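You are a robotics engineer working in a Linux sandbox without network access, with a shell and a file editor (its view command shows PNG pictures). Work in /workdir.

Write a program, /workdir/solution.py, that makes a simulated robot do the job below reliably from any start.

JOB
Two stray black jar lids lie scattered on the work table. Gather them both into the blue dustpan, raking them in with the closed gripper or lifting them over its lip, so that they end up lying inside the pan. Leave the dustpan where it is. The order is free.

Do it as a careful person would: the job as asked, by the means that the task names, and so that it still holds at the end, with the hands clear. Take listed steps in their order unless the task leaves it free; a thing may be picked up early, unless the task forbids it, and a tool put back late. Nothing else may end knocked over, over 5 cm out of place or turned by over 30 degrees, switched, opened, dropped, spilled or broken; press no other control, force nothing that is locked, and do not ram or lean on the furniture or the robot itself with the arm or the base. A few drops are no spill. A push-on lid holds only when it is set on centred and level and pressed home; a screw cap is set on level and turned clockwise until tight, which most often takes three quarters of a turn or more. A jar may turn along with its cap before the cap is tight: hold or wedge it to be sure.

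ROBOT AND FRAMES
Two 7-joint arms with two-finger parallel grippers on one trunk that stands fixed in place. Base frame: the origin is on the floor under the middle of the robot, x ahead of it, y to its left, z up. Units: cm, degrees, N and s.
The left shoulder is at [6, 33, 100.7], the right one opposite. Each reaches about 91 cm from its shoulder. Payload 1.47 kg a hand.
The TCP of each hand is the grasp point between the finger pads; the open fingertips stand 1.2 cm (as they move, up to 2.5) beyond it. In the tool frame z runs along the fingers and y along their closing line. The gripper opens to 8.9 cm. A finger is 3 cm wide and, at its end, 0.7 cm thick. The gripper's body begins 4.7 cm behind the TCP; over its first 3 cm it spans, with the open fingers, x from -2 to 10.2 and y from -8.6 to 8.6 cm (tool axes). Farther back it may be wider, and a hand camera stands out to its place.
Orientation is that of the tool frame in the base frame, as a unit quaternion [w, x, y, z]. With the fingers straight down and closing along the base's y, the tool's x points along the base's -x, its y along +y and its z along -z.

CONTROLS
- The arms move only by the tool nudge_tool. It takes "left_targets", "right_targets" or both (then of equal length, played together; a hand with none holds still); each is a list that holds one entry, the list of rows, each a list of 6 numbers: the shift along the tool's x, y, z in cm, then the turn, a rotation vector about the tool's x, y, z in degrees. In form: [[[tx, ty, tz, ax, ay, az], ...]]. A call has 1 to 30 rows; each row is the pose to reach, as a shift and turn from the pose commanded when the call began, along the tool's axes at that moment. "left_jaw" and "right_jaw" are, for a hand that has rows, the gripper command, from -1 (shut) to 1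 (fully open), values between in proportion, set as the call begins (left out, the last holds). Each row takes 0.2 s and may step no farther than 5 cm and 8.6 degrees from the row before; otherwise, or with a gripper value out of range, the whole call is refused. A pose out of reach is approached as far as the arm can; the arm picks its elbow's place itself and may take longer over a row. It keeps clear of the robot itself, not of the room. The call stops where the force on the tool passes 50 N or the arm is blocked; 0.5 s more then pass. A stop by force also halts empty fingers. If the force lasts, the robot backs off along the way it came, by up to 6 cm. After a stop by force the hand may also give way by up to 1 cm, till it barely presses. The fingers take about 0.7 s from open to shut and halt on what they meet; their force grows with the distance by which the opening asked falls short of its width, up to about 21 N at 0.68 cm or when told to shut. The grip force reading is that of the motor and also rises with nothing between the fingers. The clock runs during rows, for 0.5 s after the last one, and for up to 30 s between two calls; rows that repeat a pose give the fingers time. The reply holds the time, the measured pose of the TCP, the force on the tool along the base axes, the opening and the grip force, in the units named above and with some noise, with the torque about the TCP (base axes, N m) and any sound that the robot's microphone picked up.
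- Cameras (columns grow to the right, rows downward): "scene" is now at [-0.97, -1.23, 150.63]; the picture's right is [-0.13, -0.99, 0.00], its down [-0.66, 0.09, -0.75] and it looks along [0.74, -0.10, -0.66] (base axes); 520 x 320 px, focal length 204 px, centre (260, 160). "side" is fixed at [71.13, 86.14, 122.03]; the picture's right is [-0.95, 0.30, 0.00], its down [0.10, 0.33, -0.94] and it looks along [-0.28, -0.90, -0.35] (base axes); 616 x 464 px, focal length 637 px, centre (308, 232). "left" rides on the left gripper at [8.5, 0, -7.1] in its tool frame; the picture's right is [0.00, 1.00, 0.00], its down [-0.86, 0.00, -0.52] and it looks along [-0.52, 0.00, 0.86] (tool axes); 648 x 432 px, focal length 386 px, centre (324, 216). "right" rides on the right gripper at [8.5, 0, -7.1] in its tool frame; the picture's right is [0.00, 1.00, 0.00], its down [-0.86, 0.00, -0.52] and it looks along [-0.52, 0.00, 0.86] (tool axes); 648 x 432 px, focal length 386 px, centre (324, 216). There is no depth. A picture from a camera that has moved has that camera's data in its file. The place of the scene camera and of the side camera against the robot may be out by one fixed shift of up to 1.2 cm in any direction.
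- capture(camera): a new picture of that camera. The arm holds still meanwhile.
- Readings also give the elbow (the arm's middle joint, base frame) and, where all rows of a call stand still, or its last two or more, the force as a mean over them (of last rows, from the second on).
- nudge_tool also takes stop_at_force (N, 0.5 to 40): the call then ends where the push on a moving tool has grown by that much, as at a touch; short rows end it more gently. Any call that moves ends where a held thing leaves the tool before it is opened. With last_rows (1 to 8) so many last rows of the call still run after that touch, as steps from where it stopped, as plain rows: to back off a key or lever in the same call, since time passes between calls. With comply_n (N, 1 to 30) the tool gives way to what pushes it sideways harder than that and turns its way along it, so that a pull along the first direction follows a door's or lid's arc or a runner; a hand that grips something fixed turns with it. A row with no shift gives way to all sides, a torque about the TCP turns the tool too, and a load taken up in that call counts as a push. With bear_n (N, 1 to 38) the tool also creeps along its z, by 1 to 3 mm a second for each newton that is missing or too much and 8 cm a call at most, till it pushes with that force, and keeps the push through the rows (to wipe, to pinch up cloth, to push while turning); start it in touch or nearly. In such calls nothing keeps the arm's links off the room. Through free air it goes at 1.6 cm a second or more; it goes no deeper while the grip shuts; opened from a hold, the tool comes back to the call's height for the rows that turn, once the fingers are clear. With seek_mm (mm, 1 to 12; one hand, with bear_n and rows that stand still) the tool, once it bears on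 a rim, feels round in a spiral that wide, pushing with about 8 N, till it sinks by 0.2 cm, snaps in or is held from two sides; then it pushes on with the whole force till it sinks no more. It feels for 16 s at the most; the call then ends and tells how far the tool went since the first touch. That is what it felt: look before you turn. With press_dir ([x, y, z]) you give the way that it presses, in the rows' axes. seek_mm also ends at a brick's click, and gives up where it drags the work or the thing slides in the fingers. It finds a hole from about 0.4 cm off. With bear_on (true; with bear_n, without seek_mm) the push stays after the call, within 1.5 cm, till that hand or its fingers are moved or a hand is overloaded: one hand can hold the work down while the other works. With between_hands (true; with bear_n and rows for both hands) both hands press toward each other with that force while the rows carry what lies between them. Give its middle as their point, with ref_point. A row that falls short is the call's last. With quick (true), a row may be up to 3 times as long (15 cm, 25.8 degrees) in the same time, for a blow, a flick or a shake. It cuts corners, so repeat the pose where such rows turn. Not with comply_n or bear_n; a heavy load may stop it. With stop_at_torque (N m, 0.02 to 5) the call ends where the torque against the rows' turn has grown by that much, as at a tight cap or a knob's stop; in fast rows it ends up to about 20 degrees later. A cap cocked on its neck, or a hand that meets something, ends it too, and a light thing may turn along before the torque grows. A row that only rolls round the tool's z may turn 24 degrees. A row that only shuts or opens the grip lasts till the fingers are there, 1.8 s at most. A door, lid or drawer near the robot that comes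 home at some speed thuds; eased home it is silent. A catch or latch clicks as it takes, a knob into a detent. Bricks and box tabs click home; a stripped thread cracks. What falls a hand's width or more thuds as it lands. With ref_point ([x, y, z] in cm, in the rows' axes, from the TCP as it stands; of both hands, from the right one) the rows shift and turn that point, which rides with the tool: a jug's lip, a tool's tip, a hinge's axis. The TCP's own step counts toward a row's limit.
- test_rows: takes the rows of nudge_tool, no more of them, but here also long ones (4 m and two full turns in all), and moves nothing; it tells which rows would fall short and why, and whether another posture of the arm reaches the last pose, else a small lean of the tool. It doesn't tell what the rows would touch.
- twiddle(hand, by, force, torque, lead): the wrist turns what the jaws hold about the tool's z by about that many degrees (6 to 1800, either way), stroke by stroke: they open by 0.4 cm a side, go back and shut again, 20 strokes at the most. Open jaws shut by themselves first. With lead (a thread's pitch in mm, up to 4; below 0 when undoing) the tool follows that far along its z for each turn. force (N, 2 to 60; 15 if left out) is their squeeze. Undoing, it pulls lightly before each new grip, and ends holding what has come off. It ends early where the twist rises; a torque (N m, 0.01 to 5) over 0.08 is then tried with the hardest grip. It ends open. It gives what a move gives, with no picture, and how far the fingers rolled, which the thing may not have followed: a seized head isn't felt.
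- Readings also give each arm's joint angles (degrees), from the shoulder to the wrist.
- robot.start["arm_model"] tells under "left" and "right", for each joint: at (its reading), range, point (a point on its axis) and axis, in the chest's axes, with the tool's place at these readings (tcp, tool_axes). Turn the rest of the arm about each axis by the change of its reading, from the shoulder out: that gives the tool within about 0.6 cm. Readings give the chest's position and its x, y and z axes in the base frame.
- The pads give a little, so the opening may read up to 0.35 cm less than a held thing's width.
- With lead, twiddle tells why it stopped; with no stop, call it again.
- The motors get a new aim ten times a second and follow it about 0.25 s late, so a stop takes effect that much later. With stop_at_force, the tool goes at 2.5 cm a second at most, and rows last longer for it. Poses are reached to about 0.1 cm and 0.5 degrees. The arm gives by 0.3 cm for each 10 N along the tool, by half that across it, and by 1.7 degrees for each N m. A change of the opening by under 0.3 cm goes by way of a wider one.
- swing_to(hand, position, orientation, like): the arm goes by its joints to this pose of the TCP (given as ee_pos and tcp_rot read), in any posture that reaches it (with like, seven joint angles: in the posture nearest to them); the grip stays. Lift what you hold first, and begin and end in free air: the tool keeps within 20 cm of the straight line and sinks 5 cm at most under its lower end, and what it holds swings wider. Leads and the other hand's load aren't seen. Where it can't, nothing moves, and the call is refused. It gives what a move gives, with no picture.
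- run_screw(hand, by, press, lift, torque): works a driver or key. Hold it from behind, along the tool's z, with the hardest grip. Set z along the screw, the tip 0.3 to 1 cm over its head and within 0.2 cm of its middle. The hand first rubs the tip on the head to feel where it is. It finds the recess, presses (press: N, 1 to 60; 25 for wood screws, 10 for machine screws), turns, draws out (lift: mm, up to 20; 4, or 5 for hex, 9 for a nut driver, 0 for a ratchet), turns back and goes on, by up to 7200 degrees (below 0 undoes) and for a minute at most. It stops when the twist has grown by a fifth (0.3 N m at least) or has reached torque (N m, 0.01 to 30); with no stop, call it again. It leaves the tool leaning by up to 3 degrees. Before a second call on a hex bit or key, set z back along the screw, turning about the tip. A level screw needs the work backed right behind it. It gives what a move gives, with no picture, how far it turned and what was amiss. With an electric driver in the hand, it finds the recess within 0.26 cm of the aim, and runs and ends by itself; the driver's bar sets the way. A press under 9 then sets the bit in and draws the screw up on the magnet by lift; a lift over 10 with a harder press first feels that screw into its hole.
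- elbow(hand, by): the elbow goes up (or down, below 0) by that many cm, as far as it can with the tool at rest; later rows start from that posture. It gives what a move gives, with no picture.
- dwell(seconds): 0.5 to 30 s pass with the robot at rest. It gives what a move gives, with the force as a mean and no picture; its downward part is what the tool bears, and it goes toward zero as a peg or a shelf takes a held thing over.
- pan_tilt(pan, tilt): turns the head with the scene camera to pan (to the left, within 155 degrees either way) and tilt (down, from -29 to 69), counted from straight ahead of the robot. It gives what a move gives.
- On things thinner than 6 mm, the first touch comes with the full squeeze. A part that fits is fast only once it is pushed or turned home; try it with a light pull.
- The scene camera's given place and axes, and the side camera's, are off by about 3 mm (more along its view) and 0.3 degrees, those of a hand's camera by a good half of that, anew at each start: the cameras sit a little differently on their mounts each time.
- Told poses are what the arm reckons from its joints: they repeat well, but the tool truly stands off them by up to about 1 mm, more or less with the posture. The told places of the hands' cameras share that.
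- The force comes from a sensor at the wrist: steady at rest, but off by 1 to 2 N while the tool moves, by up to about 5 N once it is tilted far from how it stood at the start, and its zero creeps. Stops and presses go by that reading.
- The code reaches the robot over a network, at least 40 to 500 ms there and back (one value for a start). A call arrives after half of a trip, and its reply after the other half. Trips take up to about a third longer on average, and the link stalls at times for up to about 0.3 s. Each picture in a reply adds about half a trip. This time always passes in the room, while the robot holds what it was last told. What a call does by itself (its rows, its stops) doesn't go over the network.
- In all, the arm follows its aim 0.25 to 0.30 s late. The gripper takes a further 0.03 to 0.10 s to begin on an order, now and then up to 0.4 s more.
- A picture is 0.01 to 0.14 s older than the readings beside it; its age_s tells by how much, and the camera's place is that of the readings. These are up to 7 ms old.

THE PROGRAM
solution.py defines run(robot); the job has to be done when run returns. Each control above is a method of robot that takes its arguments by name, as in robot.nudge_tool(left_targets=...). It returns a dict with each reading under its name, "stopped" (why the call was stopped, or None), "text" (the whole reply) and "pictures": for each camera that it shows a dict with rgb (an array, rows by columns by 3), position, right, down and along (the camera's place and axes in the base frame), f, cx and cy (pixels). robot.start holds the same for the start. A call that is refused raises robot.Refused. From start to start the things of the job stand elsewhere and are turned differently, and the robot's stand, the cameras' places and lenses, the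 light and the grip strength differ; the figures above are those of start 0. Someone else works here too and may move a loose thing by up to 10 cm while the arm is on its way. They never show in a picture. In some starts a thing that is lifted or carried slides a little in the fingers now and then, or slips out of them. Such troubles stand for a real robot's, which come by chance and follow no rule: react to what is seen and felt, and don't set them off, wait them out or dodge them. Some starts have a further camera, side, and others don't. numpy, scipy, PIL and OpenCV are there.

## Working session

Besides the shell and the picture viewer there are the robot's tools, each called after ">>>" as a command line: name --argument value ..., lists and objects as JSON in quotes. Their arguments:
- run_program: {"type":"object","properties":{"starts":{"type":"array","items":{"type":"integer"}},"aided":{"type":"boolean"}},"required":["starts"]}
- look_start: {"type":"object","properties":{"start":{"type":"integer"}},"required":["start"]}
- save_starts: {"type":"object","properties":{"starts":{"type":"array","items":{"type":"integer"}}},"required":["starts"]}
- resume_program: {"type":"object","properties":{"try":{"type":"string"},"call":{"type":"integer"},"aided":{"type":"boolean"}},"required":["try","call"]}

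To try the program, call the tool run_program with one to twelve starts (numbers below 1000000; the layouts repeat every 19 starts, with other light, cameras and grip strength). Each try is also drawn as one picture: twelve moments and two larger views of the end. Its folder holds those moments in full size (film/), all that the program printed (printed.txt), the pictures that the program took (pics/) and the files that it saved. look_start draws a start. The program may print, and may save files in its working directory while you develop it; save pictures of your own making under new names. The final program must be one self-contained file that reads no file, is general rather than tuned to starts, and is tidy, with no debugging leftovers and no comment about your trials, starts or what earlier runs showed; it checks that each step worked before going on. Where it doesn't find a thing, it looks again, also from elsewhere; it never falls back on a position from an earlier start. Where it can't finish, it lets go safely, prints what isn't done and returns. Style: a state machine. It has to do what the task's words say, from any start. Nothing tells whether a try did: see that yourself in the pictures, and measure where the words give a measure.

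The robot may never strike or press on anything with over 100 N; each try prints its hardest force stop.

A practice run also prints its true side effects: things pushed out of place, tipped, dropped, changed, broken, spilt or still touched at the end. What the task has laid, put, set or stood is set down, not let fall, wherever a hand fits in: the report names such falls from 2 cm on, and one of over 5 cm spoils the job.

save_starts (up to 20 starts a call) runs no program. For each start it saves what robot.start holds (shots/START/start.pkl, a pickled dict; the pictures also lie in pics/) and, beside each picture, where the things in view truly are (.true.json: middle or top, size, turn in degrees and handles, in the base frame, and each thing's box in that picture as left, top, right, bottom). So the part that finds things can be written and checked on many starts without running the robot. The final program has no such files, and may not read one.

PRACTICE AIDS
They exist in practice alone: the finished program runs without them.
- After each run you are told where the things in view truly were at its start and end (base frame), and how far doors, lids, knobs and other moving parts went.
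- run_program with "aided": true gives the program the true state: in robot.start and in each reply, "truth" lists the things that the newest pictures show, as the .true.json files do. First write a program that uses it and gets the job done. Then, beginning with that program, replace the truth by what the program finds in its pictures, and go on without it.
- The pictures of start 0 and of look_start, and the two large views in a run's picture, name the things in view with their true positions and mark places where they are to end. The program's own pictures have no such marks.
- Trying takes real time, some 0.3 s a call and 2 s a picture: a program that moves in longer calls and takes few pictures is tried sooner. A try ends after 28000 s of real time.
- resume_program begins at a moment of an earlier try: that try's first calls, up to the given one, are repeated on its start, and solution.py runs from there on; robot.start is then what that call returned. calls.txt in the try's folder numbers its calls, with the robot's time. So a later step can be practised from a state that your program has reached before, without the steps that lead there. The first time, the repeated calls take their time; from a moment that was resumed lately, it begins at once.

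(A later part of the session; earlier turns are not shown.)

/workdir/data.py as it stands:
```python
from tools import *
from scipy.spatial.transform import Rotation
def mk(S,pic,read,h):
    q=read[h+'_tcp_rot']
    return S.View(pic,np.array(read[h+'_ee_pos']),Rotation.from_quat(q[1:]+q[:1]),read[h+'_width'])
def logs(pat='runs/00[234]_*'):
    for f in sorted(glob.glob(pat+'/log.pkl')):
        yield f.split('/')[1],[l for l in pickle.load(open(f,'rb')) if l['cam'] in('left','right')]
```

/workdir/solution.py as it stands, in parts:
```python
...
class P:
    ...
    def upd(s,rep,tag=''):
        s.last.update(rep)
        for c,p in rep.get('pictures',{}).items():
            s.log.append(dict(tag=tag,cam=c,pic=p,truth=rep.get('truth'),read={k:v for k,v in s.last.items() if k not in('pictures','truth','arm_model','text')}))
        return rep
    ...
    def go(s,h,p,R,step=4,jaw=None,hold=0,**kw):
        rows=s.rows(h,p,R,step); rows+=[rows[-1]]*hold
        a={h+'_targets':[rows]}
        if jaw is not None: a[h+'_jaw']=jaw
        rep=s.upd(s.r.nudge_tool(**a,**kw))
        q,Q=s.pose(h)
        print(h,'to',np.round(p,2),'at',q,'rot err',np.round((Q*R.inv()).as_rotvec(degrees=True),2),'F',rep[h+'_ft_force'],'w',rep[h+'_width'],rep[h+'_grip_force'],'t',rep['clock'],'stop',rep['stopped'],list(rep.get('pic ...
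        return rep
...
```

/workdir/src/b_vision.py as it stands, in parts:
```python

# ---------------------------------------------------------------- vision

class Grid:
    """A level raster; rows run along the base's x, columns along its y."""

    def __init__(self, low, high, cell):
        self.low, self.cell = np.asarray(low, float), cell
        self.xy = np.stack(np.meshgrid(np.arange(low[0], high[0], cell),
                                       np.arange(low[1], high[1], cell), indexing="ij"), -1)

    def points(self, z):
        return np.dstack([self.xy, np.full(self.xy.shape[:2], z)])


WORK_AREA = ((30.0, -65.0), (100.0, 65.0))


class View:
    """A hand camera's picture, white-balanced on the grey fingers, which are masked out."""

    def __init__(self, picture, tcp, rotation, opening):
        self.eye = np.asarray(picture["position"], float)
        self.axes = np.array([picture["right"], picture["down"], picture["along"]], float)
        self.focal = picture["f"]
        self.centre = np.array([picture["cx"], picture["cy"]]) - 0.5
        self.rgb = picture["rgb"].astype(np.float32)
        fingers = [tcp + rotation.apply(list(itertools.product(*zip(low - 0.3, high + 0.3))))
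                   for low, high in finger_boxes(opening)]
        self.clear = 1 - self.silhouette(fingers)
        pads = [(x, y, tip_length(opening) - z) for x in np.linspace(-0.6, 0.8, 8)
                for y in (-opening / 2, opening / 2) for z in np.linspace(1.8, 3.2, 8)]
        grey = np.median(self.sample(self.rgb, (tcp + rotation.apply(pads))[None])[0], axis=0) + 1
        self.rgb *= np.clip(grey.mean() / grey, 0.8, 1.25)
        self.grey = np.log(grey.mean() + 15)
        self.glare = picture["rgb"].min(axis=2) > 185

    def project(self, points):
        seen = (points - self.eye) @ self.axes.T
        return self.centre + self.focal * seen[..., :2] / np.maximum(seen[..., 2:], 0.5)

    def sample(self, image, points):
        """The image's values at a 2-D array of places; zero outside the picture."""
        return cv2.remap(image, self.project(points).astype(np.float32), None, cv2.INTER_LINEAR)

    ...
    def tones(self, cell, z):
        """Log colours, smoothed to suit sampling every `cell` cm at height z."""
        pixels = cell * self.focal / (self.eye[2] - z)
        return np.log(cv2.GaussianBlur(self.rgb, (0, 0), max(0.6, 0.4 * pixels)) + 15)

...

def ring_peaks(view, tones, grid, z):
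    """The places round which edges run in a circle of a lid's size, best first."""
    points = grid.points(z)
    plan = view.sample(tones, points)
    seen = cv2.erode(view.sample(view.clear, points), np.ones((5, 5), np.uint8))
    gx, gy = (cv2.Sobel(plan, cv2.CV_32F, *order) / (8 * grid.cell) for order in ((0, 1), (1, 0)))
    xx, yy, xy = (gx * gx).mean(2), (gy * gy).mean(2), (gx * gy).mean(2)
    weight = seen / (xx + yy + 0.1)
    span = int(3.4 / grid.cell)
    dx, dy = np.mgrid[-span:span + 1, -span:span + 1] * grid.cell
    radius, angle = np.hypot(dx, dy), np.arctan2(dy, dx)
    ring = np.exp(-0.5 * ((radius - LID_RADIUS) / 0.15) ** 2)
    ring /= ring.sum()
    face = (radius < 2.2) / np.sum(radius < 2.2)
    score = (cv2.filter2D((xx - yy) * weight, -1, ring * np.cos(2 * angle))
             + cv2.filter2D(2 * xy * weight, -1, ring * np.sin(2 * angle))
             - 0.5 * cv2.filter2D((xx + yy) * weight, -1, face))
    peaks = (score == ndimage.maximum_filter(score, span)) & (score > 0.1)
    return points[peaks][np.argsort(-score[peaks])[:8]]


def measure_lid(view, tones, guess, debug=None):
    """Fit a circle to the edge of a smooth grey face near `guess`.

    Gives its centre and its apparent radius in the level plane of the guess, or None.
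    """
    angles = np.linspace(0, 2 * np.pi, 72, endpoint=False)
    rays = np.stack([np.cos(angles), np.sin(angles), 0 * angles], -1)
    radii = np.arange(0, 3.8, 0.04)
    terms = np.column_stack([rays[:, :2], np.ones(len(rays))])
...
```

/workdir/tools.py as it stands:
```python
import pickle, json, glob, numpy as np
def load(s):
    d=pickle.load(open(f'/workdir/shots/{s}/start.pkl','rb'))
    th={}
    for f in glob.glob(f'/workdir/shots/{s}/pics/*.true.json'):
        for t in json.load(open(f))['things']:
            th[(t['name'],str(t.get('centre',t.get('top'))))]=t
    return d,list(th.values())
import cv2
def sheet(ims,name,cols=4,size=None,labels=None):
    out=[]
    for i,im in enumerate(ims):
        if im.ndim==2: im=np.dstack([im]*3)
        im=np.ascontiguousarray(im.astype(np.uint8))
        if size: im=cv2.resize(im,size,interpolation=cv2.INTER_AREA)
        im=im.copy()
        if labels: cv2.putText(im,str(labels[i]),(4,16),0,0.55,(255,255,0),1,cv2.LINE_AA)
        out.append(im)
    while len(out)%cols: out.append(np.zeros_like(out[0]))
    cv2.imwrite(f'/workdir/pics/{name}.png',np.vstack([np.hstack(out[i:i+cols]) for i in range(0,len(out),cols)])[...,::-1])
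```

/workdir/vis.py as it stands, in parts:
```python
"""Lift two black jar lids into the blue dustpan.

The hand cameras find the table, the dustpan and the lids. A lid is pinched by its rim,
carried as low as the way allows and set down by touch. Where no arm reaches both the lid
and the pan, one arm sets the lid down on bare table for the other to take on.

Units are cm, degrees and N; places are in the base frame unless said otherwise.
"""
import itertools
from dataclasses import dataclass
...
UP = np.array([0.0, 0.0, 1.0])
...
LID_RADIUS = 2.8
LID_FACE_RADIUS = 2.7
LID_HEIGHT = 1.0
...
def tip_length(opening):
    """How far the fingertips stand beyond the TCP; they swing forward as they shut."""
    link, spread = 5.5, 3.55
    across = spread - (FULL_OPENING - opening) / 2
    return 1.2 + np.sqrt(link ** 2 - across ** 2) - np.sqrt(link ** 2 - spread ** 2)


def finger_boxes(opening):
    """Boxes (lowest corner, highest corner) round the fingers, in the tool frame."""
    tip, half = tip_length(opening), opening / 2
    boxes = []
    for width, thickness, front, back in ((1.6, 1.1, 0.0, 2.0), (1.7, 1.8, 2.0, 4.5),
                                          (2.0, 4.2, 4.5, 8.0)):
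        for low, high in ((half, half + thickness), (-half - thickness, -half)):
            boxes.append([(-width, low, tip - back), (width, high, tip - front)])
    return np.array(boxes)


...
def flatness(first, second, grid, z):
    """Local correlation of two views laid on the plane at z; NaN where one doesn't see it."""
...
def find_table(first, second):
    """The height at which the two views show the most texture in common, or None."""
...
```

```bash
cd /workdir; python3 - <<'E'
s=open('src/b_vision.py').read()
a=s.index("def measure_lid")
s=s[:a]+'''ANGLES = np.linspace(0, 2 * np.pi, 144, endpoint=False)
RAYS = np.stack([np.cos(ANGLES), np.sin(ANGLES), 0 * ANGLES], -1)
RADII = np.arange(0.04, 3.8, 0.04)


def fit_rim(view, tones, guess):
    """Fit a circle to the first clear edge round `guess`.

    Gives its centre, its radius and the share of it that an edge runs along, or None.
    """
    terms = np.column_stack([RAYS[:, :2], np.ones(len(RAYS))])
    centre, radius = guess.copy(), LID_FACE_RADIUS
    for slack in (0.5, 0.3):
        points = centre + RAYS[:, None] * RADII[:, None]
        seen = view.sample(view.clear, points)[:, RADII < radius + slack].all(axis=1)
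        if seen.mean() < 0.6:
            return None
        polar = view.sample(tones, points)
        outward, around = (np.linalg.norm(ndimage.gaussian_filter(polar, (1, 1, 0), order, mode="wrap"), axis=2)
                           for order in ((0, 1, 0), (1, 0, 0)))
        outward, around = outward / RADII[0], around / (RADII * ANGLES[1])
        crest = outward * (outward == ndimage.maximum_filter1d(outward, 5, axis=1))
        crest *= np.abs(RADII - radius) < slack
        edge = RADII[np.argmax(crest > 0.4 * crest.max(axis=1, keepdims=True), axis=1)]
        fit = np.array([0, 0, np.median(edge[seen])])
        for spread in (0.3, 0.15, 0.08, 0.08):
            trust = seen / (1 + ((edge - terms @ fit) / spread) ** 2)
            fit = np.linalg.lstsq(terms * trust[:, None], edge * trust, rcond=None)[0]
        centre[:2] += fit[:2]
        radius = fit[2]
    on_circle = np.abs(RADII - (terms @ fit)[:, None]) < 0.16
    support = np.any(on_circle & (crest > np.maximum(0.2, 2.5 * around)), axis=1)
    return centre, radius, support[seen].mean()


def is_black_plastic(view, tones, centre, debug=None):
    """Whether the disc at `centre` has a smooth, colourless face above a black side wall."""
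    points = centre + RAYS[:, None] * RADII[:, None]
    # Only the part that shows the flat face whichever way up the lid lies is judged.
    sunk = centre + (view.eye - centre) * LID_HEIGHT / (view.eye[2] - centre[2])
    inner = ((view.sample(view.clear, points) > 0) & (RADII < 2.1)
             & (np.linalg.norm((points - sunk)[..., :2], axis=2) < 2.1))
    if inner.sum() < 500:
        return False
    face = view.sample(tones, points)[inner]
    x, y, _ = (points[inner] - centre).T
    shading = np.column_stack([x ** i * y ** j for i in range(3) for j in range(3 - i)])
    roughness = np.median(np.abs(face - shading @ np.linalg.lstsq(shading, face, rcond=None)[0]))
    red, green, blue = face.mean(axis=0)
    toward = (sunk - centre)[:2]
    facing = RAYS[RAYS[:, :2] @ toward >= 0.6 * np.linalg.norm(toward)]
    wall = np.median(view.sample(tones, (centre + LID_RADIUS * facing - UP * LID_HEIGHT / 2)[None]))
    if debug is not None:
        debug += [roughness, blue - red, green - red, green - view.grey, wall - view.grey, wall - green, np.linalg.norm(toward)]
    if np.linalg.norm(toward) > 0.3:
        dark = wall < min(view.grey + 0.25, green - 0.1)
    else:
        dark = green < view.grey + 0.8
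    return dark and roughness < 0.025 and -0.06 < blue - red < 0.25 and -0.06 < green - red < 0.12
'''
open('src/b_vision.py','w').write(s)
E
cat src/a_head.py src/b_vision.py > vis.py
cat > t3.py <<'E'
from data import *
import vis as S,time,sys
np.set_printoptions(suppress=True,precision=3,linewidth=200)
items=[]
for name,L in logs():
    items+=[(name+' '+l['cam']+' '+l['tag'],l['tag'],mk(S,l['pic'],l['read'],l['cam']),l['truth']) for l in L if l['tag'] not in('grip','lift')]
for s in range(20):
    d,th=load(s)
    items+=[(f'{s} {h}','start',mk(S,d['pictures'][h],d,h),th) for h in('left','right')]
pos=[];neg=[]
for name,tag,v,truth in items:
    lids=[np.array(t['centre'])+[0,0,.5] for t in truth if t['name']=='jar lid']
    g=S.Grid(*S.WORK_AREA,0.125); tones=v.tones(0.125,83)
    found=set()
    for p in S.ring_peaks(v,tones,g,83):
        r=S.fit_rim(v,tones,p)
        if r is None: continue
        c,rad,sup=r; dbg=[]; ok=S.is_black_plastic(v,tones,c,dbg)
        if not dbg: continue
        ds=[np.linalg.norm((c-l)[:2]) for l in lids]; k=int(np.argmin(ds))
        if ds[k]<1.5:
            found.add(k); pos.append([ds[k],rad,sup,*dbg])
            if not ok or '004' in name or sup<.8: print('lid',ok,name,np.array(pos[-1]))
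        else: neg.append((name,c.round(1)[:2],np.array([rad,sup,*dbg]),bool(ok)))
print('err radius support rough b-r g-r face-grey wall-grey wall-face slant')
a=np.array(pos); print(len(a),'\n min',a.min(0),'\n med',np.median(a,0),'\n max',a.max(0))
print(len(neg))
for n in sorted([n for n in neg if n[3]],key=lambda n:-n[2][1])[:5]: print(*n)
print()
for n in sorted([n for n in neg if abs(n[2][4])<.12 and not n[3]],key=lambda n:-n[2][1])[:6]: print(*n)
E
python3 t3.py
```

```text
lid True 004_start0 left survey [ 0.289  2.514  1.     0.019  0.084  0.03   0.287  0.002 -0.285  0.195]
lid True 004_start0 left survey [ 0.193  2.757  0.965  0.007  0.096  0.035  0.462 -0.437 -0.899  0.893]
lid True 004_start0 right survey [ 0.238  2.725  1.     0.003  0.096  0.031  0.632 -0.351 -0.983  0.506]
err radius support rough b-r g-r face-grey wall-grey wall-face slant
186 
 min [ 0.02   2.514  0.826  0.001  0.021  0.005  0.223 -0.592 -1.485  0.195] 
 med [ 0.223  2.735  0.993  0.003  0.099  0.038  0.79  -0.328 -1.105  0.817] 
 max [ 0.99   2.851  1.     0.019  0.152  0.069  1.157  0.114 -0.285  1.449]
584
003_start2 right park [ 83.7 -60.4] [ 2.595  0.414  0.003  0.108  0.05   1.145  0.04  -1.106  1.155] True
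003_start0 right park [ 78.8 -50.8] [ 2.858  0.396  0.002  0.138  0.062  1.167  0.158 -1.009  0.903] True
003_start9 right park [ 88.6 -55.9] [ 2.9    0.396  0.003  0.125  0.047  1.141  0.031 -1.11   1.204] True
003_start14 right park [ 88.8 -61.1] [ 2.794  0.37   0.005  0.132  0.062  1.119 -0.019 -1.138  1.282] True
003_start3 right park [ 83.5 -55.9] [ 2.986  0.368  0.003  0.102  0.042  1.109  0.133 -0.975  1.081] True

003_start6 right survey [ 87.5 -19.2] [ 2.194  0.91   0.045 -0.649 -0.03   1.207  1.071 -0.137  1.003] False
003_start17 right hover [ 92.2 -20. ] [ 2.889  0.907  0.038 -0.066 -0.084  0.581  0.499 -0.082  1.798] False
003_start2 right hover [ 92.  -29.9] [ 2.846  0.889  0.039 -0.058 -0.083  0.541  0.514 -0.028  1.779] False
003_start6 right hover [ 79.2 -15.2] [ 2.593  0.886  0.091  0.03   0.01   0.874  0.153 -0.722  1.713] False
003_start14 right hover [ 96.5 -19.5] [ 2.763  0.868  0.028 -0.004 -0.019  0.599  0.773  0.174  1.715] False
003_start4 right hover [ 95.6 -14.9] [ 2.718  0.868  0.044 -0.015 -0.023  0.583  0.833  0.25   1.668] False
```

```bash
cd /workdir; cat > t4.py <<'E'
from data import *
import vis as S
ims=[];lab=[]
for name,L in logs('runs/003*'):
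    v=[mk(S,l['pic'],l['read'],l['cam']) for l in L[:2]]
    z=S.find_table(*v); g=S.Grid((42,-45),(100,45),0.4)
    m=S.flatness(*v,g,z)
    im=cv2.applyColorMap((np.clip(np.nan_to_num(m),0,1)*255).astype(np.uint8),cv2.COLORMAP_VIRIDIS)[...,::-1].copy(); im[np.isnan(m)]=0
    ims.append(im);lab.append(f'{name} {np.sum(m>.75)*.16:.0f}')
sheet(ims,'a',4,(338,218),lab)
E
python3 t4.py
```

```text
(no output)
```

View /workdir/pics/a.png

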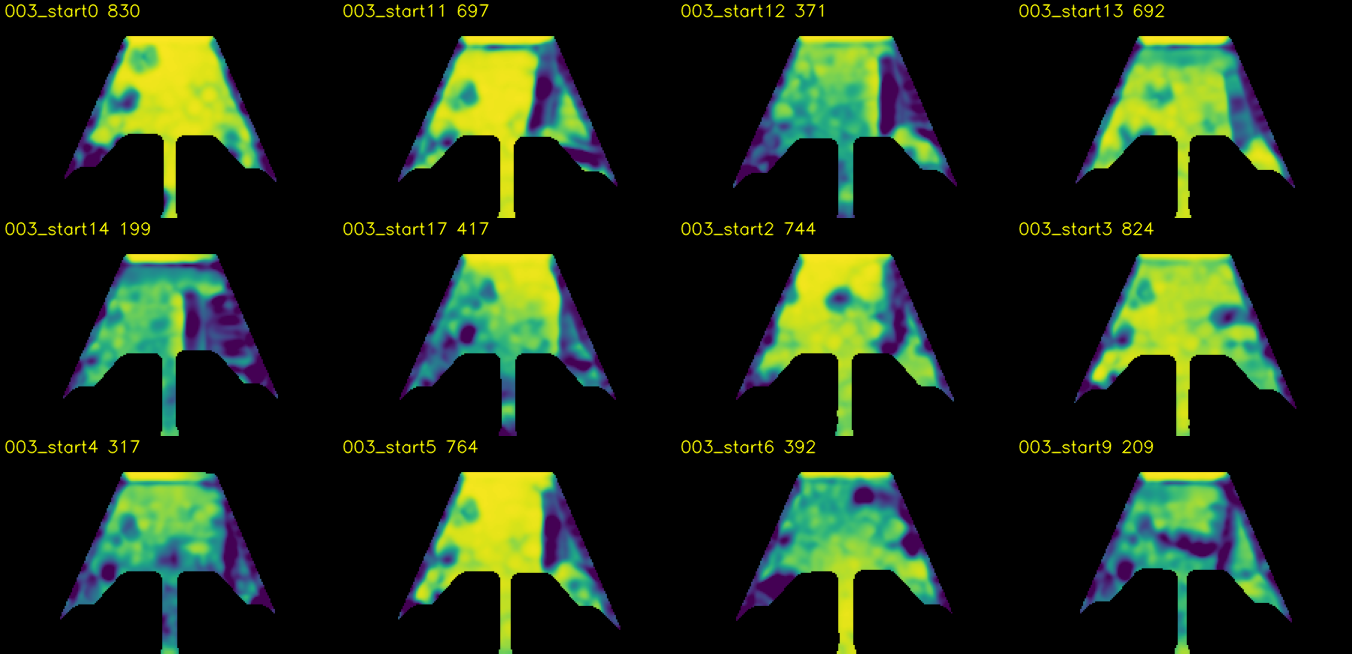

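```bash
cd /workdir; cat > src/a_head.py <<'E'
"""Lift two black jar lids into the blue dustpan.

The hand cameras find the table, the dustpan and the lids. A lid is pinched by its rim,
carried as low as the way allows and set down by touch. Where no arm reaches both the lid
and the pan, one arm sets the lid down on bare table for the other to take on.

Units are cm, degrees and N; places are in the base frame unless said otherwise.
A lid's place is the middle of its underside.
"""
import itertools
from dataclasses import dataclass, replace
from enum import Enum, auto

import cv2
import numpy as np
from scipy import ndimage
from scipy.spatial.transform import Rotation

UP = np.array([0.0, 0.0, 1.0])
WORK_AREA = ((32.0, -66.0), (98.0, 66.0))

LID_COUNT = 2
LID_RADIUS = 2.8
LID_FACE_RADIUS = 2.7
LID_HEIGHT = 1.0

# The dustpan in its own frame: origin under the middle of its floor, x toward the lip.
PAN_BACK, PAN_SHOULDER, PAN_BLUE_END, PAN_LIP = -8.1, 0.0, 8.9, 13.3
PAN_HANDLE_END = -20.9
PAN_HALF_WIDTH = 12.2
PAN_FLOOR, PAN_WALL, PAN_TOP = 0.4, 5.4, 6.4

FULL_OPENING = 8.9
PICK_OPENING = 7.8
RELEASE_OPENING = 7.0
FINGER_HALF_WIDTH = 1.5
TIP_GAP = 0.12          # between the gripping fingertips and what the lid lies on
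TOUCH_FORCE = 3.5
HOVER_HEIGHT = 9.0
CARRY_HEIGHT = 1.8
CLUTTER_HEIGHT = 5.0    # taken for whatever isn't bare table
MIN_CLEARANCE = 0.6
CARRY_CLEARANCE = 1.3

# Where the hands look from: ahead of the chest, out to each side, and above it.
MAPPING_STATIONS = ((44, 21, 14), (62, 22, 14))
SURVEY_STATIONS = ((54, 16, 14), (62, 26, 12), (45, 15, 14), (54, 42, 14), (66, 15, 4))
PARKING_STATION = (55, 38, 14)

MAX_TRANSFERS = 24
MAX_SETBACKS = 14


class Setback(Exception):
    """A step didn't come out as it should."""


# ---------------------------------------------------------------- shapes

def gap(a, b):
    """The level distance between places."""
    return np.linalg.norm(a[..., :2] - b[..., :2], axis=-1)


def box_corners(low, high):
    return np.array(list(itertools.product(*zip(low, high))), float)


def tip_length(opening):
    """How far the fingertips stand beyond the TCP; they swing forward as they shut."""
    link, spread = 5.5, 3.55
    across = spread - (FULL_OPENING - opening) / 2
    return 1.2 + np.sqrt(link ** 2 - across ** 2) - np.sqrt(link ** 2 - spread ** 2)


GRIP_TIP = tip_length(2 * LID_RADIUS)


def finger_boxes(opening):
    """Boxes (lowest corner, highest corner) round the fingers, in the tool frame."""
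    tip, half = tip_length(opening), opening / 2
    sections = ((1.6, 1.1, 0.0, 2.0), (1.7, 2.0, 2.0, 5.9), (2.0, 4.2, 5.9, 9.5))
    return np.array([[(-width, low, tip - back), (width, high, tip - front)]
                     for width, thickness, front, back in sections
                     for low, high in ((half, half + thickness), (-half - thickness, -half))])


def hand_boxes(opening):
    camera = [(2.0, -3.0, -14.0), (10.2, 3.0, -4.7)]
    housing = [(-5.0, -8.6, -20.0), (12.0, 8.6, -7.7)]
    return np.concatenate([finger_boxes(opening), [camera, housing]])


@dataclass(frozen=True)
class Pose:
    """A place of the TCP. The hand faces `yaw`; its fingers lean that way by `tilt`."""
    at: np.ndarray
    yaw: float
    tilt: float = 0.0

    @classmethod
    def gripping(cls, lid, yaw, tilt):
        """The pose that holds a lid at that place, toward the pads' lower corners."""
        lean = np.sin(np.radians(tilt))
        pinch = np.array([2 * lean, 0, GRIP_TIP])
        height = TIP_GAP + (FINGER_HALF_WIDTH - pinch[0]) * lean
        pose = cls(lid + height * UP, yaw, tilt)
        return pose.shifted(-pose.rotation.apply(pinch))

    @property
    def rotation(self):
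        return Rotation.from_euler("ZY", [self.yaw, 180 - self.tilt], degrees=True)

    def shifted(self, by):
        return replace(self, at=self.at + by)

    def line_to(self, end, step):
        """Evenly spaced poses from after this one up to `end`."""
        shift, yaw, tilt = end.at - self.at, end.yaw - self.yaw, end.tilt - self.tilt
        count = int(np.ceil(max(np.linalg.norm(shift) / step, np.hypot(yaw, tilt) / 6, 1)))
        return [Pose(self.at + part * shift, self.yaw + part * yaw, self.tilt + part * tilt)
                for part in np.arange(1, count + 1) / count]

    def clearance(self, boxes, points):
        """The least distance from boxes that ride with the tool to any of the points."""
        near = points[gap(points, self.at) < 17]
        local = ((near - self.at) @ self.rotation.as_matrix())[:, None]
        outside = np.maximum(np.maximum(boxes[:, 0] - local, local - boxes[:, 1]), 0)
        return np.linalg.norm(outside, axis=2).min(initial=10.0)


@dataclass(frozen=True)
class Pan:
    origin: np.ndarray
    yaw: float

    def to_base(self, points):
        return Rotation.from_euler("z", self.yaw, degrees=True).apply(points) + self.origin

    def to_own(self, points):
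        return Rotation.from_euler("z", -self.yaw, degrees=True).apply(points - self.origin)

    def blue_parts(self):
        """The corners of its convex blue parts: floor, back wall, handle and side walls."""
        sides = (PAN_HALF_WIDTH, -PAN_HALF_WIDTH)
        profile = ((PAN_BACK, 0), (PAN_BACK, PAN_WALL), (PAN_SHOULDER, PAN_WALL),
                   (PAN_LIP - 1, 0.7), (PAN_LIP - 1, 0))
        parts = [[(x, y, PAN_FLOOR) for x in (PAN_BACK, PAN_BLUE_END) for y in sides],
                 [(PAN_BACK, y, z) for y in sides for z in (0, PAN_WALL)],
                 [(x, y, top - depth) for x, top in ((PAN_BACK, PAN_WALL), (PAN_HANDLE_END, PAN_TOP))
                  for y in (-1.0, 1.0) for depth in (0.4, 1.6)]]
        parts += [[(x, y, z) for x, z in profile] for y in sides]
        return [self.to_base(part) for part in parts]

    def bounds(self, margin):
        """The corners of a box round all of it."""
        return self.to_base(box_corners((PAN_HANDLE_END - margin, -PAN_HALF_WIDTH - margin, 0),
                                        (PAN_LIP + margin, PAN_HALF_WIDTH + margin, PAN_TOP)))

    def obstacles(self):
        """Points on its walls and handle."""
        edges = []
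        for y in (PAN_HALF_WIDTH, -PAN_HALF_WIDTH):
            rim = [(PAN_LIP, y, 0.8), (PAN_SHOULDER, y, PAN_WALL),
                   (PAN_BACK, y, PAN_WALL), (PAN_BACK, 0, PAN_WALL)]
            edges += zip(rim, rim[1:])
            edges.append(((PAN_BACK, 0.1 * y, PAN_WALL), (PAN_HANDLE_END, 0.1 * y, PAN_TOP)))
        tops = np.concatenate([np.linspace(a, b, 14) for a, b in edges])
        return self.to_base(np.concatenate([tops * (1, 1, share) for share in (1.0, 0.7, 0.4)]))

    def lies_under(self, place):
        x, y, _ = self.to_own(place)
        return PAN_BACK < x < PAN_LIP and abs(y) < PAN_HALF_WIDTH

    def contains(self, lid):
        """Whether the whole lid lies between the walls, well behind the lip."""
        return self.lies_under(lid) and self.to_own(lid)[0] < PAN_BLUE_END - LID_RADIUS - 1.8

E
python3 - <<'E'
old=open('/workdir/src/b_vision.py').read()
lidpart=old[old.index("def ring_peaks"):]
lidpart=lidpart.replace(", debug=None","").replace('''    if debug is not None:
        debug += [roughness, blue - red, green - red, green - view.grey, wall - view.grey, wall - green, np.linalg.norm(toward)]
''','').replace('''        outward, around = (np.linalg.norm(ndimage.gaussian_filter(polar, (1, 1, 0), order, mode="wrap"), axis=2)
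                           for order in ((0, 1, 0), (1, 0, 0)))
''','''        outward, around = (
            np.linalg.norm(ndimage.gaussian_filter(polar, (1, 1, 0), order, mode="wrap"), axis=2)
            for order in ((0, 1, 0), (1, 0, 0)))
''').replace("[:8]]","[:12]]")
new='''
# ---------------------------------------------------------------- vision

class Grid:
    """A level raster; rows run along the base's x, columns along its y."""

    def __init__(self, low, high, cell):
        self.cell = cell
        self.xy = np.stack(np.meshgrid(np.arange(low[0], high[0], cell),
                                       np.arange(low[1], high[1], cell), indexing="ij"), -1)

    def points(self, z):
        return np.dstack([self.xy, np.full(self.xy.shape[:2], z)])


class View:
    """A white-balanced picture with its camera. For a hand camera, give the arm."""

    def __init__(self, picture, arm=None):
        self.eye = np.asarray(picture["position"], float)
        self.axes = np.array([picture["right"], picture["down"], picture["along"]], float)
        self.focal = picture["f"]
        self.centre = np.array([picture["cx"], picture["cy"]]) - 0.5
        self.rgb = np.array(picture["rgb"], np.float32)
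        whiteness = self.rgb.min(axis=2)
        self.glare = whiteness > 185
        self.clear = np.ones(whiteness.shape, np.uint8)
        if arm is None:
            neutral = self.rgb[whiteness >= np.percentile(whiteness, 70)]
        else:
            self.clear -= self.silhouette([arm.to_base(box_corners(low - 0.3, high + 0.3))
                                           for low, high in finger_boxes(arm.opening)])
            pads = list(itertools.product(np.linspace(-0.6, 0.8, 8),
                                          (-arm.opening / 2, arm.opening / 2),
                                          tip_length(arm.opening) - np.linspace(1.8, 3.2, 8)))
            neutral = self.sample(self.rgb, arm.to_base(pads)[None])[0]
        grey = np.median(neutral, axis=0) + 1
        self.rgb *= np.clip(grey.mean() / grey, 0.8, 1.25)
        self.grey = np.log(grey.mean() + 15)

    def project(self, points):
        seen = (points - self.eye) @ self.axes.T
        return self.centre + self.focal * seen[..., :2] / np.maximum(seen[..., 2:], 0.5)

    def sample(self, image, points):
        """The image's values at a 2-D array of places; zero outside the picture."""
        return cv2.remap(image, self.project(points).astype(np.float32), None, cv2.INTER_LINEAR)

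    def silhouette(self, convex_parts):
        mask = np.zeros(self.rgb.shape[:2], np.uint8)
        for corners in convex_parts:
            hull = cv2.convexHull(np.round(16 * self.project(corners)).astype(np.int32))
            cv2.fillConvexPoly(mask, hull, 1, shift=4)
        return mask

    def tones(self, cell, z):
        """Log colours, smoothed to suit sampling every `cell` cm at height z."""
        pixels = cell * self.focal / (self.eye[2] - z)
        return np.log(cv2.GaussianBlur(self.rgb, (0, 0), max(0.6, 0.4 * pixels)) + 15)

    def blue_votes(self, least=0.13):
        """+1 where the picture is blue, -1 where it is not, 0 where it can't tell."""
        red, green, blue = cv2.split(np.log(cv2.GaussianBlur(self.rgb, (0, 0), 1.0) + 12))
        is_blue = blue - (red + green) / 2 > least
        return np.where(is_blue, 1, np.where(self.glare, 0, -1)).astype(np.float32) * self.clear


def flatness(pair, grid, z):
    """Local correlation of two views laid on the plane at z; NaN where one doesn't see it."""
    def blur(image, size):
        return cv2.GaussianBlur(image, (0, 0), size / grid.cell)

    points = grid.points(z)
    seen = np.prod([view.sample(view.clear.astype(np.float32), points) for view in pair], axis=0)
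    seen = (seen > 0.99).astype(np.float32)
    plans = [seen * view.sample(view.tones(grid.cell, z)[..., 0], points) for view in pair]
    a, b = (plan - seen * blur(plan, 0.8) / (blur(seen, 0.8) + 1e-6) for plan in plans)
    match = blur(a * b, 0.8) / np.sqrt((blur(a * a, 0.8) + 1e-4) * (blur(b * b, 0.8) + 1e-4))
    return np.where(seen > 0, match, np.nan)


def find_table(pairs):
    """The height at which pairs of views show the most texture in common, or None."""
    grid = Grid(*WORK_AREA, 0.6)

    def area(z):
        return sum(np.sum(flatness(pair, grid, z) > 0.9) for pair in pairs) * grid.cell ** 2

    eye = pairs[0][0].eye[2]
    rough = max(np.arange(eye - 58, eye - 22, 1.2), key=area)
    height = max(rough + np.linspace(-0.8, 0.8, 9), key=area)
    return float(height) if area(height) > 200 else None


def find_pan(views, table):
    """Fit the dustpan's outline to what is blue in the views; None if it doesn't fit."""
    votes = [view.blue_votes() for view in views]
    grid = Grid(*WORK_AREA, 0.5)
    blue = sum(view.sample(vote, grid.points(table + 2)) for view, vote in zip(views, votes)) > 0
    labels, count = ndimage.label(ndimage.binary_opening(blue, iterations=3))
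    if not count:
        return None
    middle = grid.xy[labels == 1 + np.argmax(np.bincount(labels.ravel())[1:])].mean(axis=0)

    def placed(pose):
        return Pan(np.array([pose[0], pose[1], table]), pose[2])

    def score(pose):
        parts = placed(pose).blue_parts()
        return sum(vote[view.silhouette(parts) > 0].sum() for view, vote in zip(views, votes))

    def climb(pose, steps):
        best = score(pose)
        for step in steps:
            improved = True
            while improved:
                improved = False
                for change in step * np.vstack([np.diag([1, 1, 4]), -np.diag([1, 1, 4])]):
                    value = score(pose + change)
                    if value > best:
                        pose, best, improved = pose + change, value, True
        return pose

    rough = [climb(np.append(middle, yaw), (2.0, 1.0)) for yaw in range(0, 360, 45)]
    pan = placed(climb(max(rough, key=score), (0.5, 0.25, 0.12)))
    return pan if max(pan_overlap(view, pan) for view in views) > 0.65 else None


def pan_overlap(view, pan):
    """How well the pan's outline and the blue round it agree, from 0 to 1."""
    votes = view.blue_votes()
    outline = view.silhouette(pan.blue_parts()) > 0
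    around = view.silhouette([pan.bounds(5)]) > 0
    agreed = np.sum(outline & (votes > 0))
    disputed = np.sum(outline & (votes < 0)) + np.sum(around & ~outline & (votes > 0))
    return agreed / (agreed + disputed + 500)


def blue_beside_pan(view, pan):
    """Blue that shows clearly outside the pan's outline, as a share of that outline.

    An arm in the way only hides blue, so this holds for a partly covered pan too.
    """
    outline = view.silhouette(pan.blue_parts())
    slack = 2.2 * view.focal / np.linalg.norm(pan.origin - view.eye)
    beside = (ndimage.distance_transform_edt(1 - outline) > slack) * view.silhouette([pan.bounds(8)])
    return np.sum(beside * (view.blue_votes(0.25) > 0)) / (outline.sum() + 1)


'''+lidpart+'''

def find_lids(views, level, pan=None, area=WORK_AREA):
    """The lids that lie at that level or on the pan's floor, the best seen first."""
    grid, top = Grid(*area, 0.125), level + LID_HEIGHT
    groups = []
    for view in views:
        tones = view.tones(grid.cell, top)
        for guess in ring_peaks(view, tones, grid, top):
            if pan is not None and pan.lies_under(guess):
                guess = guess + (view.eye - guess) * PAN_FLOOR / (view.eye[2] - top)
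            centre, radius, support = fit_rim(view, tones, guess) or (guess, 0, 0)
            if (support < 0.65 or abs(radius - LID_FACE_RADIUS) > 0.45
                    or not is_black_plastic(view, tones, centre)):
                continue
            sighting = np.append(centre - LID_HEIGHT * UP, np.linalg.norm(centre - view.eye) ** -4)
            group = next((group for group in groups if gap(group[0], centre) < 2.5), None)
            if group is None:
                groups.append([sighting])
            else:
                group.append(sighting)
    groups = sorted(map(np.array, groups), key=lambda group: -group[:, 3].sum())
    return [np.average(group[:, :3], axis=0, weights=group[:, 3]) for group in groups]


class TableMap:
    """Where the table is bare, and where there is clutter or no table at all."""

    def __init__(self, pairs, table, pan, lids):
        grid = Grid(*WORK_AREA, 0.5)
        points = grid.points(table)
        matches = []
        for pair in pairs:
            body = pan.to_base(box_corners((PAN_BACK, -PAN_HALF_WIDTH, 0),
                                           (PAN_LIP, PAN_HALF_WIDTH, PAN_FLOOR)))
            hidden = sum(view.sample(view.silhouette(pan.blue_parts() + [body]), points)
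                         for view in pair)
            hidden = ndimage.distance_transform_edt(hidden == 0) * grid.cell < 2.0
            matches.append(np.where(hidden, np.nan, flatness(pair, grid, table)))
        match = np.fmax.reduce(matches)
        for lid in lids:
            match[gap(points, lid) < LID_RADIUS + 2.0] = 1.0
        uneven = ndimage.binary_opening(match < 0.6, iterations=2)
        self.clutter = np.concatenate([points[::2, ::2][uneven[::2, ::2]] + height * UP
                                       for height in (CLUTTER_HEIGHT / 2, CLUTTER_HEIGHT)])
        room = np.minimum(ndimage.distance_transform_edt(~uneven),
                          ndimage.distance_transform_edt(~np.isnan(match)) + 4) * grid.cell
        points, room = points[::4, ::4], room[::4, ::4]
        self.free_spots = list(zip(points[room > 4.5], room[room > 4.5]))

'''
open('/workdir/src/b_vision.py','w').write(new)
E
cat > src/c_arm.py <<'E'

# ---------------------------------------------------------------- arms

class Arm:
    """One arm with its gripper and camera, moved by poses in the base frame."""

    def __init__(self, robot, side):
        self.robot, self.side = robot, side
        self.outward = 1 if side == "left" else -1
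        model = robot.start["arm_model"][side]
        joints = np.array(model["point"])
        self.chest = np.array(robot.start["chest position"])
        self.shoulder = self.chest + joints[1]
        self.length = np.linalg.norm(joints[3] - joints[1]) + np.linalg.norm(joints[5] - joints[3])
        self.wrist = np.array(model["tool_axes"]) @ (joints[5] - model["tcp"])
        self.read(robot.start)
        self.aim = (self.position, self.rotation)

    def read(self, reply):
        w, x, y, z = reply[f"{self.side}_tcp_rot"]
        self.position = np.array(reply[f"{self.side}_ee_pos"])
        self.rotation = Rotation.from_quat([x, y, z, w])
        self.opening = reply[f"{self.side}_width"]

    def to_base(self, points):
        return self.position + self.rotation.apply(points)

    @property
    def pose(self):
        back, closing, fingers = self.rotation.as_matrix().T
        return Pose(self.position, np.degrees(np.arctan2(-closing[0], closing[1])),
                    np.degrees(np.arctan2(-back[2], -fingers[2])))

    @property
    def holds_lid(self):
        return abs(self.opening - 2 * LID_RADIUS) < 0.8

    def bearing(self, place):
        return np.degrees(np.arctan2(place[1] - self.shoulder[1], place[0] - self.shoulder[0]))

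    def yaws(self, place):
        """The yaws that the last wrist joint allows at that place, the handiest first."""
        return self.bearing(place) + self.outward * np.arange(10, 131, 12)

    def reaches(self, pose, spare=1.2):
        """Whether the elbow stays bent there; a straightened arm can lock."""
        fingers = pose.rotation.apply(UP)
        way = pose.at + self.wrist[2] * fingers - self.shoulder
        across = np.linalg.norm(np.cross(way, fingers)) - np.linalg.norm(self.wrist[:2])
        return np.hypot(way @ fingers, across) < self.length - spare

    def leaned(self, pose):
        """The pose, tilted further by as little as brings it within reach."""
        for extra in np.arange(0, 20, 0.5):
            tilted = replace(pose, tilt=pose.tilt + extra)
            if self.reaches(tilted):
                return tilted
        raise Setback(f"{np.round(pose.at)} is out of the {self.side} arm's reach")

    def play(self, poses, **options):
        """Send the poses as one call's rows; gives why it was stopped, or None."""
        origin, back = self.aim[0], self.aim[1].inv()
        rows = [np.append(back.apply(pose.at - origin),
                          (back * pose.rotation).as_rotvec(degrees=True)).tolist()
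                for pose in poses]
        reply = self.robot.nudge_tool(**{f"{self.side}_targets": [rows]}, **options)
        return self.settle(reply, poses[-1])

    def settle(self, reply, goal):
        """Take in a move's reply, keep track of the commanded pose and check the arrival."""
        self.read(reply)
        short = np.linalg.norm(self.position - goal.at)
        askew = np.degrees((self.rotation * goal.rotation.inv()).magnitude())
        self.aim = (goal.at if short < 0.2 and not reply["stopped"] else self.position,
                    goal.rotation if askew < 0.6 else self.rotation)
        if not reply["stopped"] and (short > 1.0 or askew > 4.0):
            raise Setback(f"the {self.side} hand is off its goal by {short:.1f} cm, {askew:.0f} deg")
        return reply["stopped"]

    def follow(self, poses, opening=None):
        jaw = {} if opening is None else {f"{self.side}_jaw": 2 * opening / FULL_OPENING - 1}
        poses = [self.leaned(pose) for pose in poses]
        for first in range(0, len(poses), 30):
            stopped = self.play(poses[first:first + 30], **jaw)
            if stopped:
                raise Setback(stopped)

    def move(self, goal, step=3.5, opening=None):
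        self.follow(self.pose.line_to(goal, step), opening)

    def set_opening(self, opening):
        self.read(self.robot.nudge_tool(**{f"{self.side}_targets": [[[0.0] * 6] * 2],
                                           f"{self.side}_jaw": 2 * opening / FULL_OPENING - 1}))

    def feel_down(self, contact):
        """Sink toward an expected contact; gives how far above it the touch came, or None."""
        near = contact.shifted(min(1.0, self.position[2] - contact.at[2]) * UP)
        poses = self.pose.line_to(near, 1.5) + near.line_to(contact.shifted(-1.5 * UP), 0.18)
        if self.play([self.leaned(pose) for pose in poses], stop_at_force=TOUCH_FORCE):
            return self.position[2] - contact.at[2]
        return None

    def go_to_station(self, station):
        """Rise from the table if need be, then swing to a high pose with the elbow up."""
        place = self.chest + np.multiply(station, (1, self.outward, 1))
        goal = Pose(place, self.outward * max(0.0, self.outward * self.yaws(place)[0]))
        if np.linalg.norm(self.position - place) < 1.0:
            return
        if self.position[2] < self.chest[2] + 2:
            self.move(goal, 4.5, FULL_OPENING)
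        else:
            self.swing(goal)

    def swing(self, goal):
        x, y, z, w = goal.rotation.as_quat().tolist()
        elbow_up = [float(-self.outward * self.bearing(goal.at)), 20, 0, 70, 0, 90, -160]
        stopped = self.settle(self.robot.swing_to(hand=self.side, position=goal.at.tolist(),
                                                  orientation=[w, x, y, z], like=elbow_up), goal)
        if stopped:
            raise Setback(stopped)

    def look(self):
        return View(self.robot.capture(camera=self.side)["pictures"][self.side], self)

E
cat > src/d_plan.py <<'E'

# ---------------------------------------------------------------- planning

@dataclass(frozen=True)
class Hold:
    """A way to hold a lid at one place, with how awkward it is."""
    cost: float
    place: np.ndarray
    yaw: float
    tilt: float

    @property
    def pose(self):
        return Pose.gripping(self.place, self.yaw, self.tilt)


@dataclass(frozen=True)
class Transfer:
    arm: Arm
    pick: Hold
    put: Hold

    @property
    def cost(self):
        return self.pick.cost + self.put.cost + 0.1 * self.pick.tilt


def cheapest(options):
    return min(filter(None, options), key=lambda option: option.cost, default=None)


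class Planner:
    """Chooses grips, places and ways for one lid that keep clear of everything else."""

    def __init__(self, arms, table_map, pan, lid, other_lids, failed_picks):
        self.arms, self.map, self.pan = arms, table_map, pan
        self.lid, self.other_lids, self.failed_picks = lid, other_lids, failed_picks
        self.obstacles = np.concatenate(
            [pan.obstacles()] + [other + LID_HEIGHT * UP + radius * RAYS[::8]
                                 for other in other_lids for radius in (LID_RADIUS / 2, LID_RADIUS)])

    def hold(self, arm, place, tilt, opening, cost=0.0):
        """The best yaw for that place, or None if none is in reach and clear."""
        boxes, options = hand_boxes(opening), []
        for rank, yaw in enumerate(arm.yaws(place)):
            pose = Pose.gripping(place, yaw, tilt)
            if not arm.reaches(pose, spare=1.7):
                break
            clearance = pose.clearance(boxes, self.obstacles)
            if clearance < MIN_CLEARANCE:
                continue
            crowding = (max(0, 2.0 - clearance) ** 2
                        + max(0, 1.5 - pose.clearance(boxes, self.map.clutter)) ** 2)
            failures = sum(gap(failed.place, place) < 1.5 and abs(failed.yaw - yaw) < 20
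                           for failed in self.failed_picks)
            options.append(Hold(cost + 0.1 * rank + 2 * crowding + 3 * failures, place, yaw, tilt))
            if not crowding and not failures:
                break
        return cheapest(options)

    def is_vacant(self, place, spacing):
        return all(gap(place, other) > spacing for other in self.other_lids)

    def hold_in_pan(self, arm, tilt):
        """A place on the pan's floor, to one side so that the lids lie next to each other."""
        slots = [(self.pan.to_base([x, y, PAN_FLOOR]), 0.3 * x + 0.6 * abs(abs(y) - 4.5))
                 for x in (0.0, 1.0, 2.0) for y in (-6.0, -4.5, -3.0, 3.0, 4.5, 6.0)]
        return cheapest(self.hold(arm, place, tilt, RELEASE_OPENING, cost)
                        for place, cost in slots if self.is_vacant(place, 2 * LID_RADIUS + 1.2))

    def direct(self, arm, tilt):
        pick = self.hold(arm, self.lid, tilt, PICK_OPENING)
        put = pick and self.hold_in_pan(arm, tilt)
        return put and Transfer(arm, pick, put)

    def relay(self, giver, taker):
        """A transfer to bare table from where the other arm can take the lid to the pan."""
        picks = (self.hold(giver, self.lid, tilt, PICK_OPENING) for tilt in range(0, 31, 5))
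        pick = next(filter(None, picks), None)
        onward = next(filter(None, (self.hold_in_pan(taker, tilt) for tilt in PAN_TILTS)), None)
        if not pick or not onward:
            return None
        options = []
        for place, room in self.map.free_spots:
            if gap(place, self.lid) > 3 and self.is_vacant(place, 2 * LID_RADIUS + 4):
                take = self.hold(taker, place, onward.tilt, PICK_OPENING)
                if take:
                    cost = 2 + take.cost + 0.04 * gap(place, self.lid) + 0.4 * max(0, 7 - room)
                    options.append(self.hold(giver, place, pick.tilt, RELEASE_OPENING, cost))
        put = cheapest(options)
        return put and Transfer(giver, pick, put)

    def best_transfer(self):
        direct = cheapest(self.direct(arm, tilt) for arm in self.arms for tilt in PAN_TILTS)
        if direct and direct.cost < 2:
            return direct
        return cheapest([direct] + [self.relay(*arms) for arms in itertools.permutations(self.arms)])

    def low_way(self, stops, tilt):
        """Poses that carry the lid by the stops, each no higher than what is there demands."""
        droop = TIP_GAP + LID_RADIUS * np.sin(np.radians(tilt))
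        lid_box = [(-LID_RADIUS, -LID_RADIUS, 0), (LID_RADIUS + droop, LID_RADIUS, GRIP_TIP + droop)]
        boxes = np.concatenate([hand_boxes(2 * LID_RADIUS), [lid_box]])
        things = np.concatenate([self.obstacles, self.map.clutter])
        poses = stops[:1] + [pose for a, b in zip(stops, stops[1:]) for pose in a.line_to(b, 2.0)]
        rises = np.array([
            next((rise + 0.5 for rise in np.arange(PAN_TOP, -0.4, -0.5)
                  if pose.shifted(rise * UP).clearance(boxes, things) < CARRY_CLEARANCE), 0.0)
            for pose in poses])
        # The arm cuts corners: rise a pose early, sink a pose late, and both on a slope.
        apart = np.abs(np.subtract.outer(np.arange(len(poses)), np.arange(len(poses))))
        rises = np.max(rises - 2.5 * np.maximum(apart - 1, 0), axis=1)
        return [pose.shifted(rise * UP) for pose, rise in zip(poses, rises)]

    def way(self, pick, put):
        """The lowest way from the pick to the put: straight, or in by the pan's mouth."""
        table = self.pan.origin[2]

        def carried(place, yaw):
            level = max(table + CARRY_HEIGHT, pick.place[2] + 1.2)
            return Pose.gripping(np.append(place[:2], level), yaw, pick.tilt)

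        start, end = carried(pick.place, pick.yaw), carried(put.place, put.yaw)
        routes = [[start, end]]
        mouth = PAN_LIP + LID_RADIUS
        if self.pan.lies_under(put.place) and self.pan.to_own(pick.place)[0] > mouth:
            gate = self.pan.to_base([mouth, self.pan.to_own(put.place)[1], 0])
            routes.insert(0, [start, carried(gate, put.yaw), end])
        return min((self.low_way(stops, pick.tilt) for stops in routes),
                   key=lambda poses: round(sum(pose.at[2] - start.at[2] for pose in poses)))

E
sed -i 's/^CARRY_CLEARANCE = 1.3/CARRY_CLEARANCE = 1.3\nPAN_TILTS = (0, 5, 10, 15)/' src/a_head.py
cat > src/e_job.py <<'E'

# ---------------------------------------------------------------- the job

class State(Enum):
    MAP = auto()
    SURVEY = auto()
    PLAN = auto()
    APPROACH = auto()
    STRADDLE = auto()
    GRIP = auto()
    CARRY = auto()
    SET_DOWN = auto()
    RECOVER = auto()
    WITHDRAW = auto()
    END = auto()


class Job:
    """The state machine. Each state is a method of its name that gives the next state."""

    def __init__(self, robot):
        self.robot = robot
        self.arms = [Arm(robot, "left"), Arm(robot, "right")]
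        self.table = self.map = self.pan = None
        self.stereo_pairs = []
        self.lids = []
        self.failed_picks = []
        self.phantoms = []          # places where a closer look found no lid
        self.planner = self.arm = self.pick = self.put = None
        self.felt_offset = 0.0      # the height felt at the pick less the height seen there
        self.transfers = self.setbacks = 0
        self.done = False
        self.trouble = None

    def run(self):
        state = State.MAP
        while state is not State.END:
            try:
                state = getattr(self, state.name.lower())()
            except (Setback, self.robot.Refused) as setback:
                print(f"{state.name}: {setback}")
                self.trouble = str(setback)
                self.setbacks += 1
                state = State.RECOVER if self.setbacks < MAX_SETBACKS else State.WITHDRAW
        if self.done:
            print("Done: both lids lie in the dustpan.")
        else:
            print(f"Not done: {LID_COUNT - len(self.lids) + len(self.strays)} of {LID_COUNT} lids "
                  f"not seen in the dustpan ({self.trouble}).")

    @property
    def strays(self):
        return [lid for lid in self.lids if not self.pan.contains(lid)]

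    def give_up(self, reason):
        self.trouble = reason
        return State.WITHDRAW

    def look_from(self, station):
        for arm in sorted(self.arms, key=lambda arm: arm.position[2]):
            arm.go_to_station(station)
        return [arm.look() for arm in self.arms]

    def lid_near(self, place):
        """The lid that the working hand sees nearest to the place, or None."""
        lids = find_lids([self.arm.look()], place[2], area=(place[:2] - 16, place[:2] + 16))
        lids = [lid for lid in lids if self.planner.is_vacant(lid, 2.5)]
        return min(lids, key=lambda lid: gap(lid, place), default=None)

    def check_pan(self):
        view = View(self.robot.capture(camera="scene")["pictures"]["scene"])
        if blue_beside_pan(view, self.pan) > 0.02:
            raise Setback("the dustpan is no longer where it was seen")

    def check_grip(self):
        if not self.arm.holds_lid:
            raise Setback(f"no lid between the fingers (opening {self.arm.opening:.1f} cm)")

    def rise(self, arm):
        """Straight up, till the fingers are above the pan and the clutter."""
        lacking = self.table + GRIP_TIP + HOVER_HEIGHT - arm.position[2]
        if lacking > 0.5:
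            arm.move(arm.pose.shifted(lacking * UP), 2.5)

    def release(self, arm):
        arm.set_opening(RELEASE_OPENING)
        if arm.holds_lid:
            raise Setback("the fingers didn't open")

    def lay_down_here(self, arm):
        """Lower a held lid till it rests on whatever is under it, and let go."""
        arm.feel_down(arm.pose.shifted((self.table + GRIP_TIP - arm.position[2]) * UP))
        self.release(arm)

    def map_table(self):
        """Measure the table's height from each hand's pictures at different stations."""
        near, far = (self.look_from(station) for station in MAPPING_STATIONS)
        middle = self.look_from(SURVEY_STATIONS[0])
        self.stereo_pairs = list(zip(near, middle)) + list(zip(far, middle))
        self.table = find_table(self.stereo_pairs[2:]) or find_table(self.stereo_pairs[:2])
        if self.table is None:
            raise Setback("no table top in sight")
        return State.SURVEY

    def survey(self):
        """Find the pan and the lids, from one station after another till all are seen."""
        views = []
        for station in SURVEY_STATIONS:
            views += self.look_from(station)
            self.lids, self.pan = [], find_pan(views, self.table)
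            if self.pan:
                self.lids = [lid for lid in find_lids(views, self.table, self.pan)
                             if sum(gap(lid, place) < 2 for place in self.phantoms) < 3]
            if len(self.lids) >= LID_COUNT:
                break
        if not self.pan:
            return self.give_up("the dustpan is nowhere to be seen")
        if len(self.lids) - len(self.strays) >= LID_COUNT:
            self.done = True
            return State.WITHDRAW
        if not self.strays:
            return self.give_up("no further lid is to be seen")
        if self.map is None:
            self.map = TableMap(self.stereo_pairs, self.table, self.pan, self.lids)
            x, y, z = self.pan.origin - self.robot.start["pictures"]["scene"]["position"]
            self.robot.pan_tilt(pan=float(np.degrees(np.arctan2(y, x))),
                                tilt=float(min(65, np.degrees(np.arctan2(-z, np.hypot(x, y))))))
        return State.PLAN

    def plan(self):
        """Choose the next transfer, for the lid nearest to the pan that has one."""
        self.transfers += 1
        if self.transfers > MAX_TRANSFERS:
            return self.give_up("too many attempts")
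        for lid in sorted(self.strays, key=lambda lid: gap(lid, self.pan.origin)):
            others = [other for other in self.lids if other is not lid]
            self.planner = Planner(self.arms, self.map, self.pan, lid, others, self.failed_picks)
            transfer = self.planner.best_transfer()
            if transfer:
                self.arm, self.pick, self.put = transfer.arm, transfer.pick, transfer.put
                return State.APPROACH
        return self.give_up("no hand can take the lid to the pan without hitting something")

    def approach(self):
        """Hover over the lid and see that it is still there."""
        for arm in self.arms:
            if arm is not self.arm:
                arm.go_to_station(PARKING_STATION)
        self.arm.move(self.pick.pose.shifted(HOVER_HEIGHT * UP), opening=PICK_OPENING)
        lid = self.lid_near(self.pick.place)
        if lid is None:
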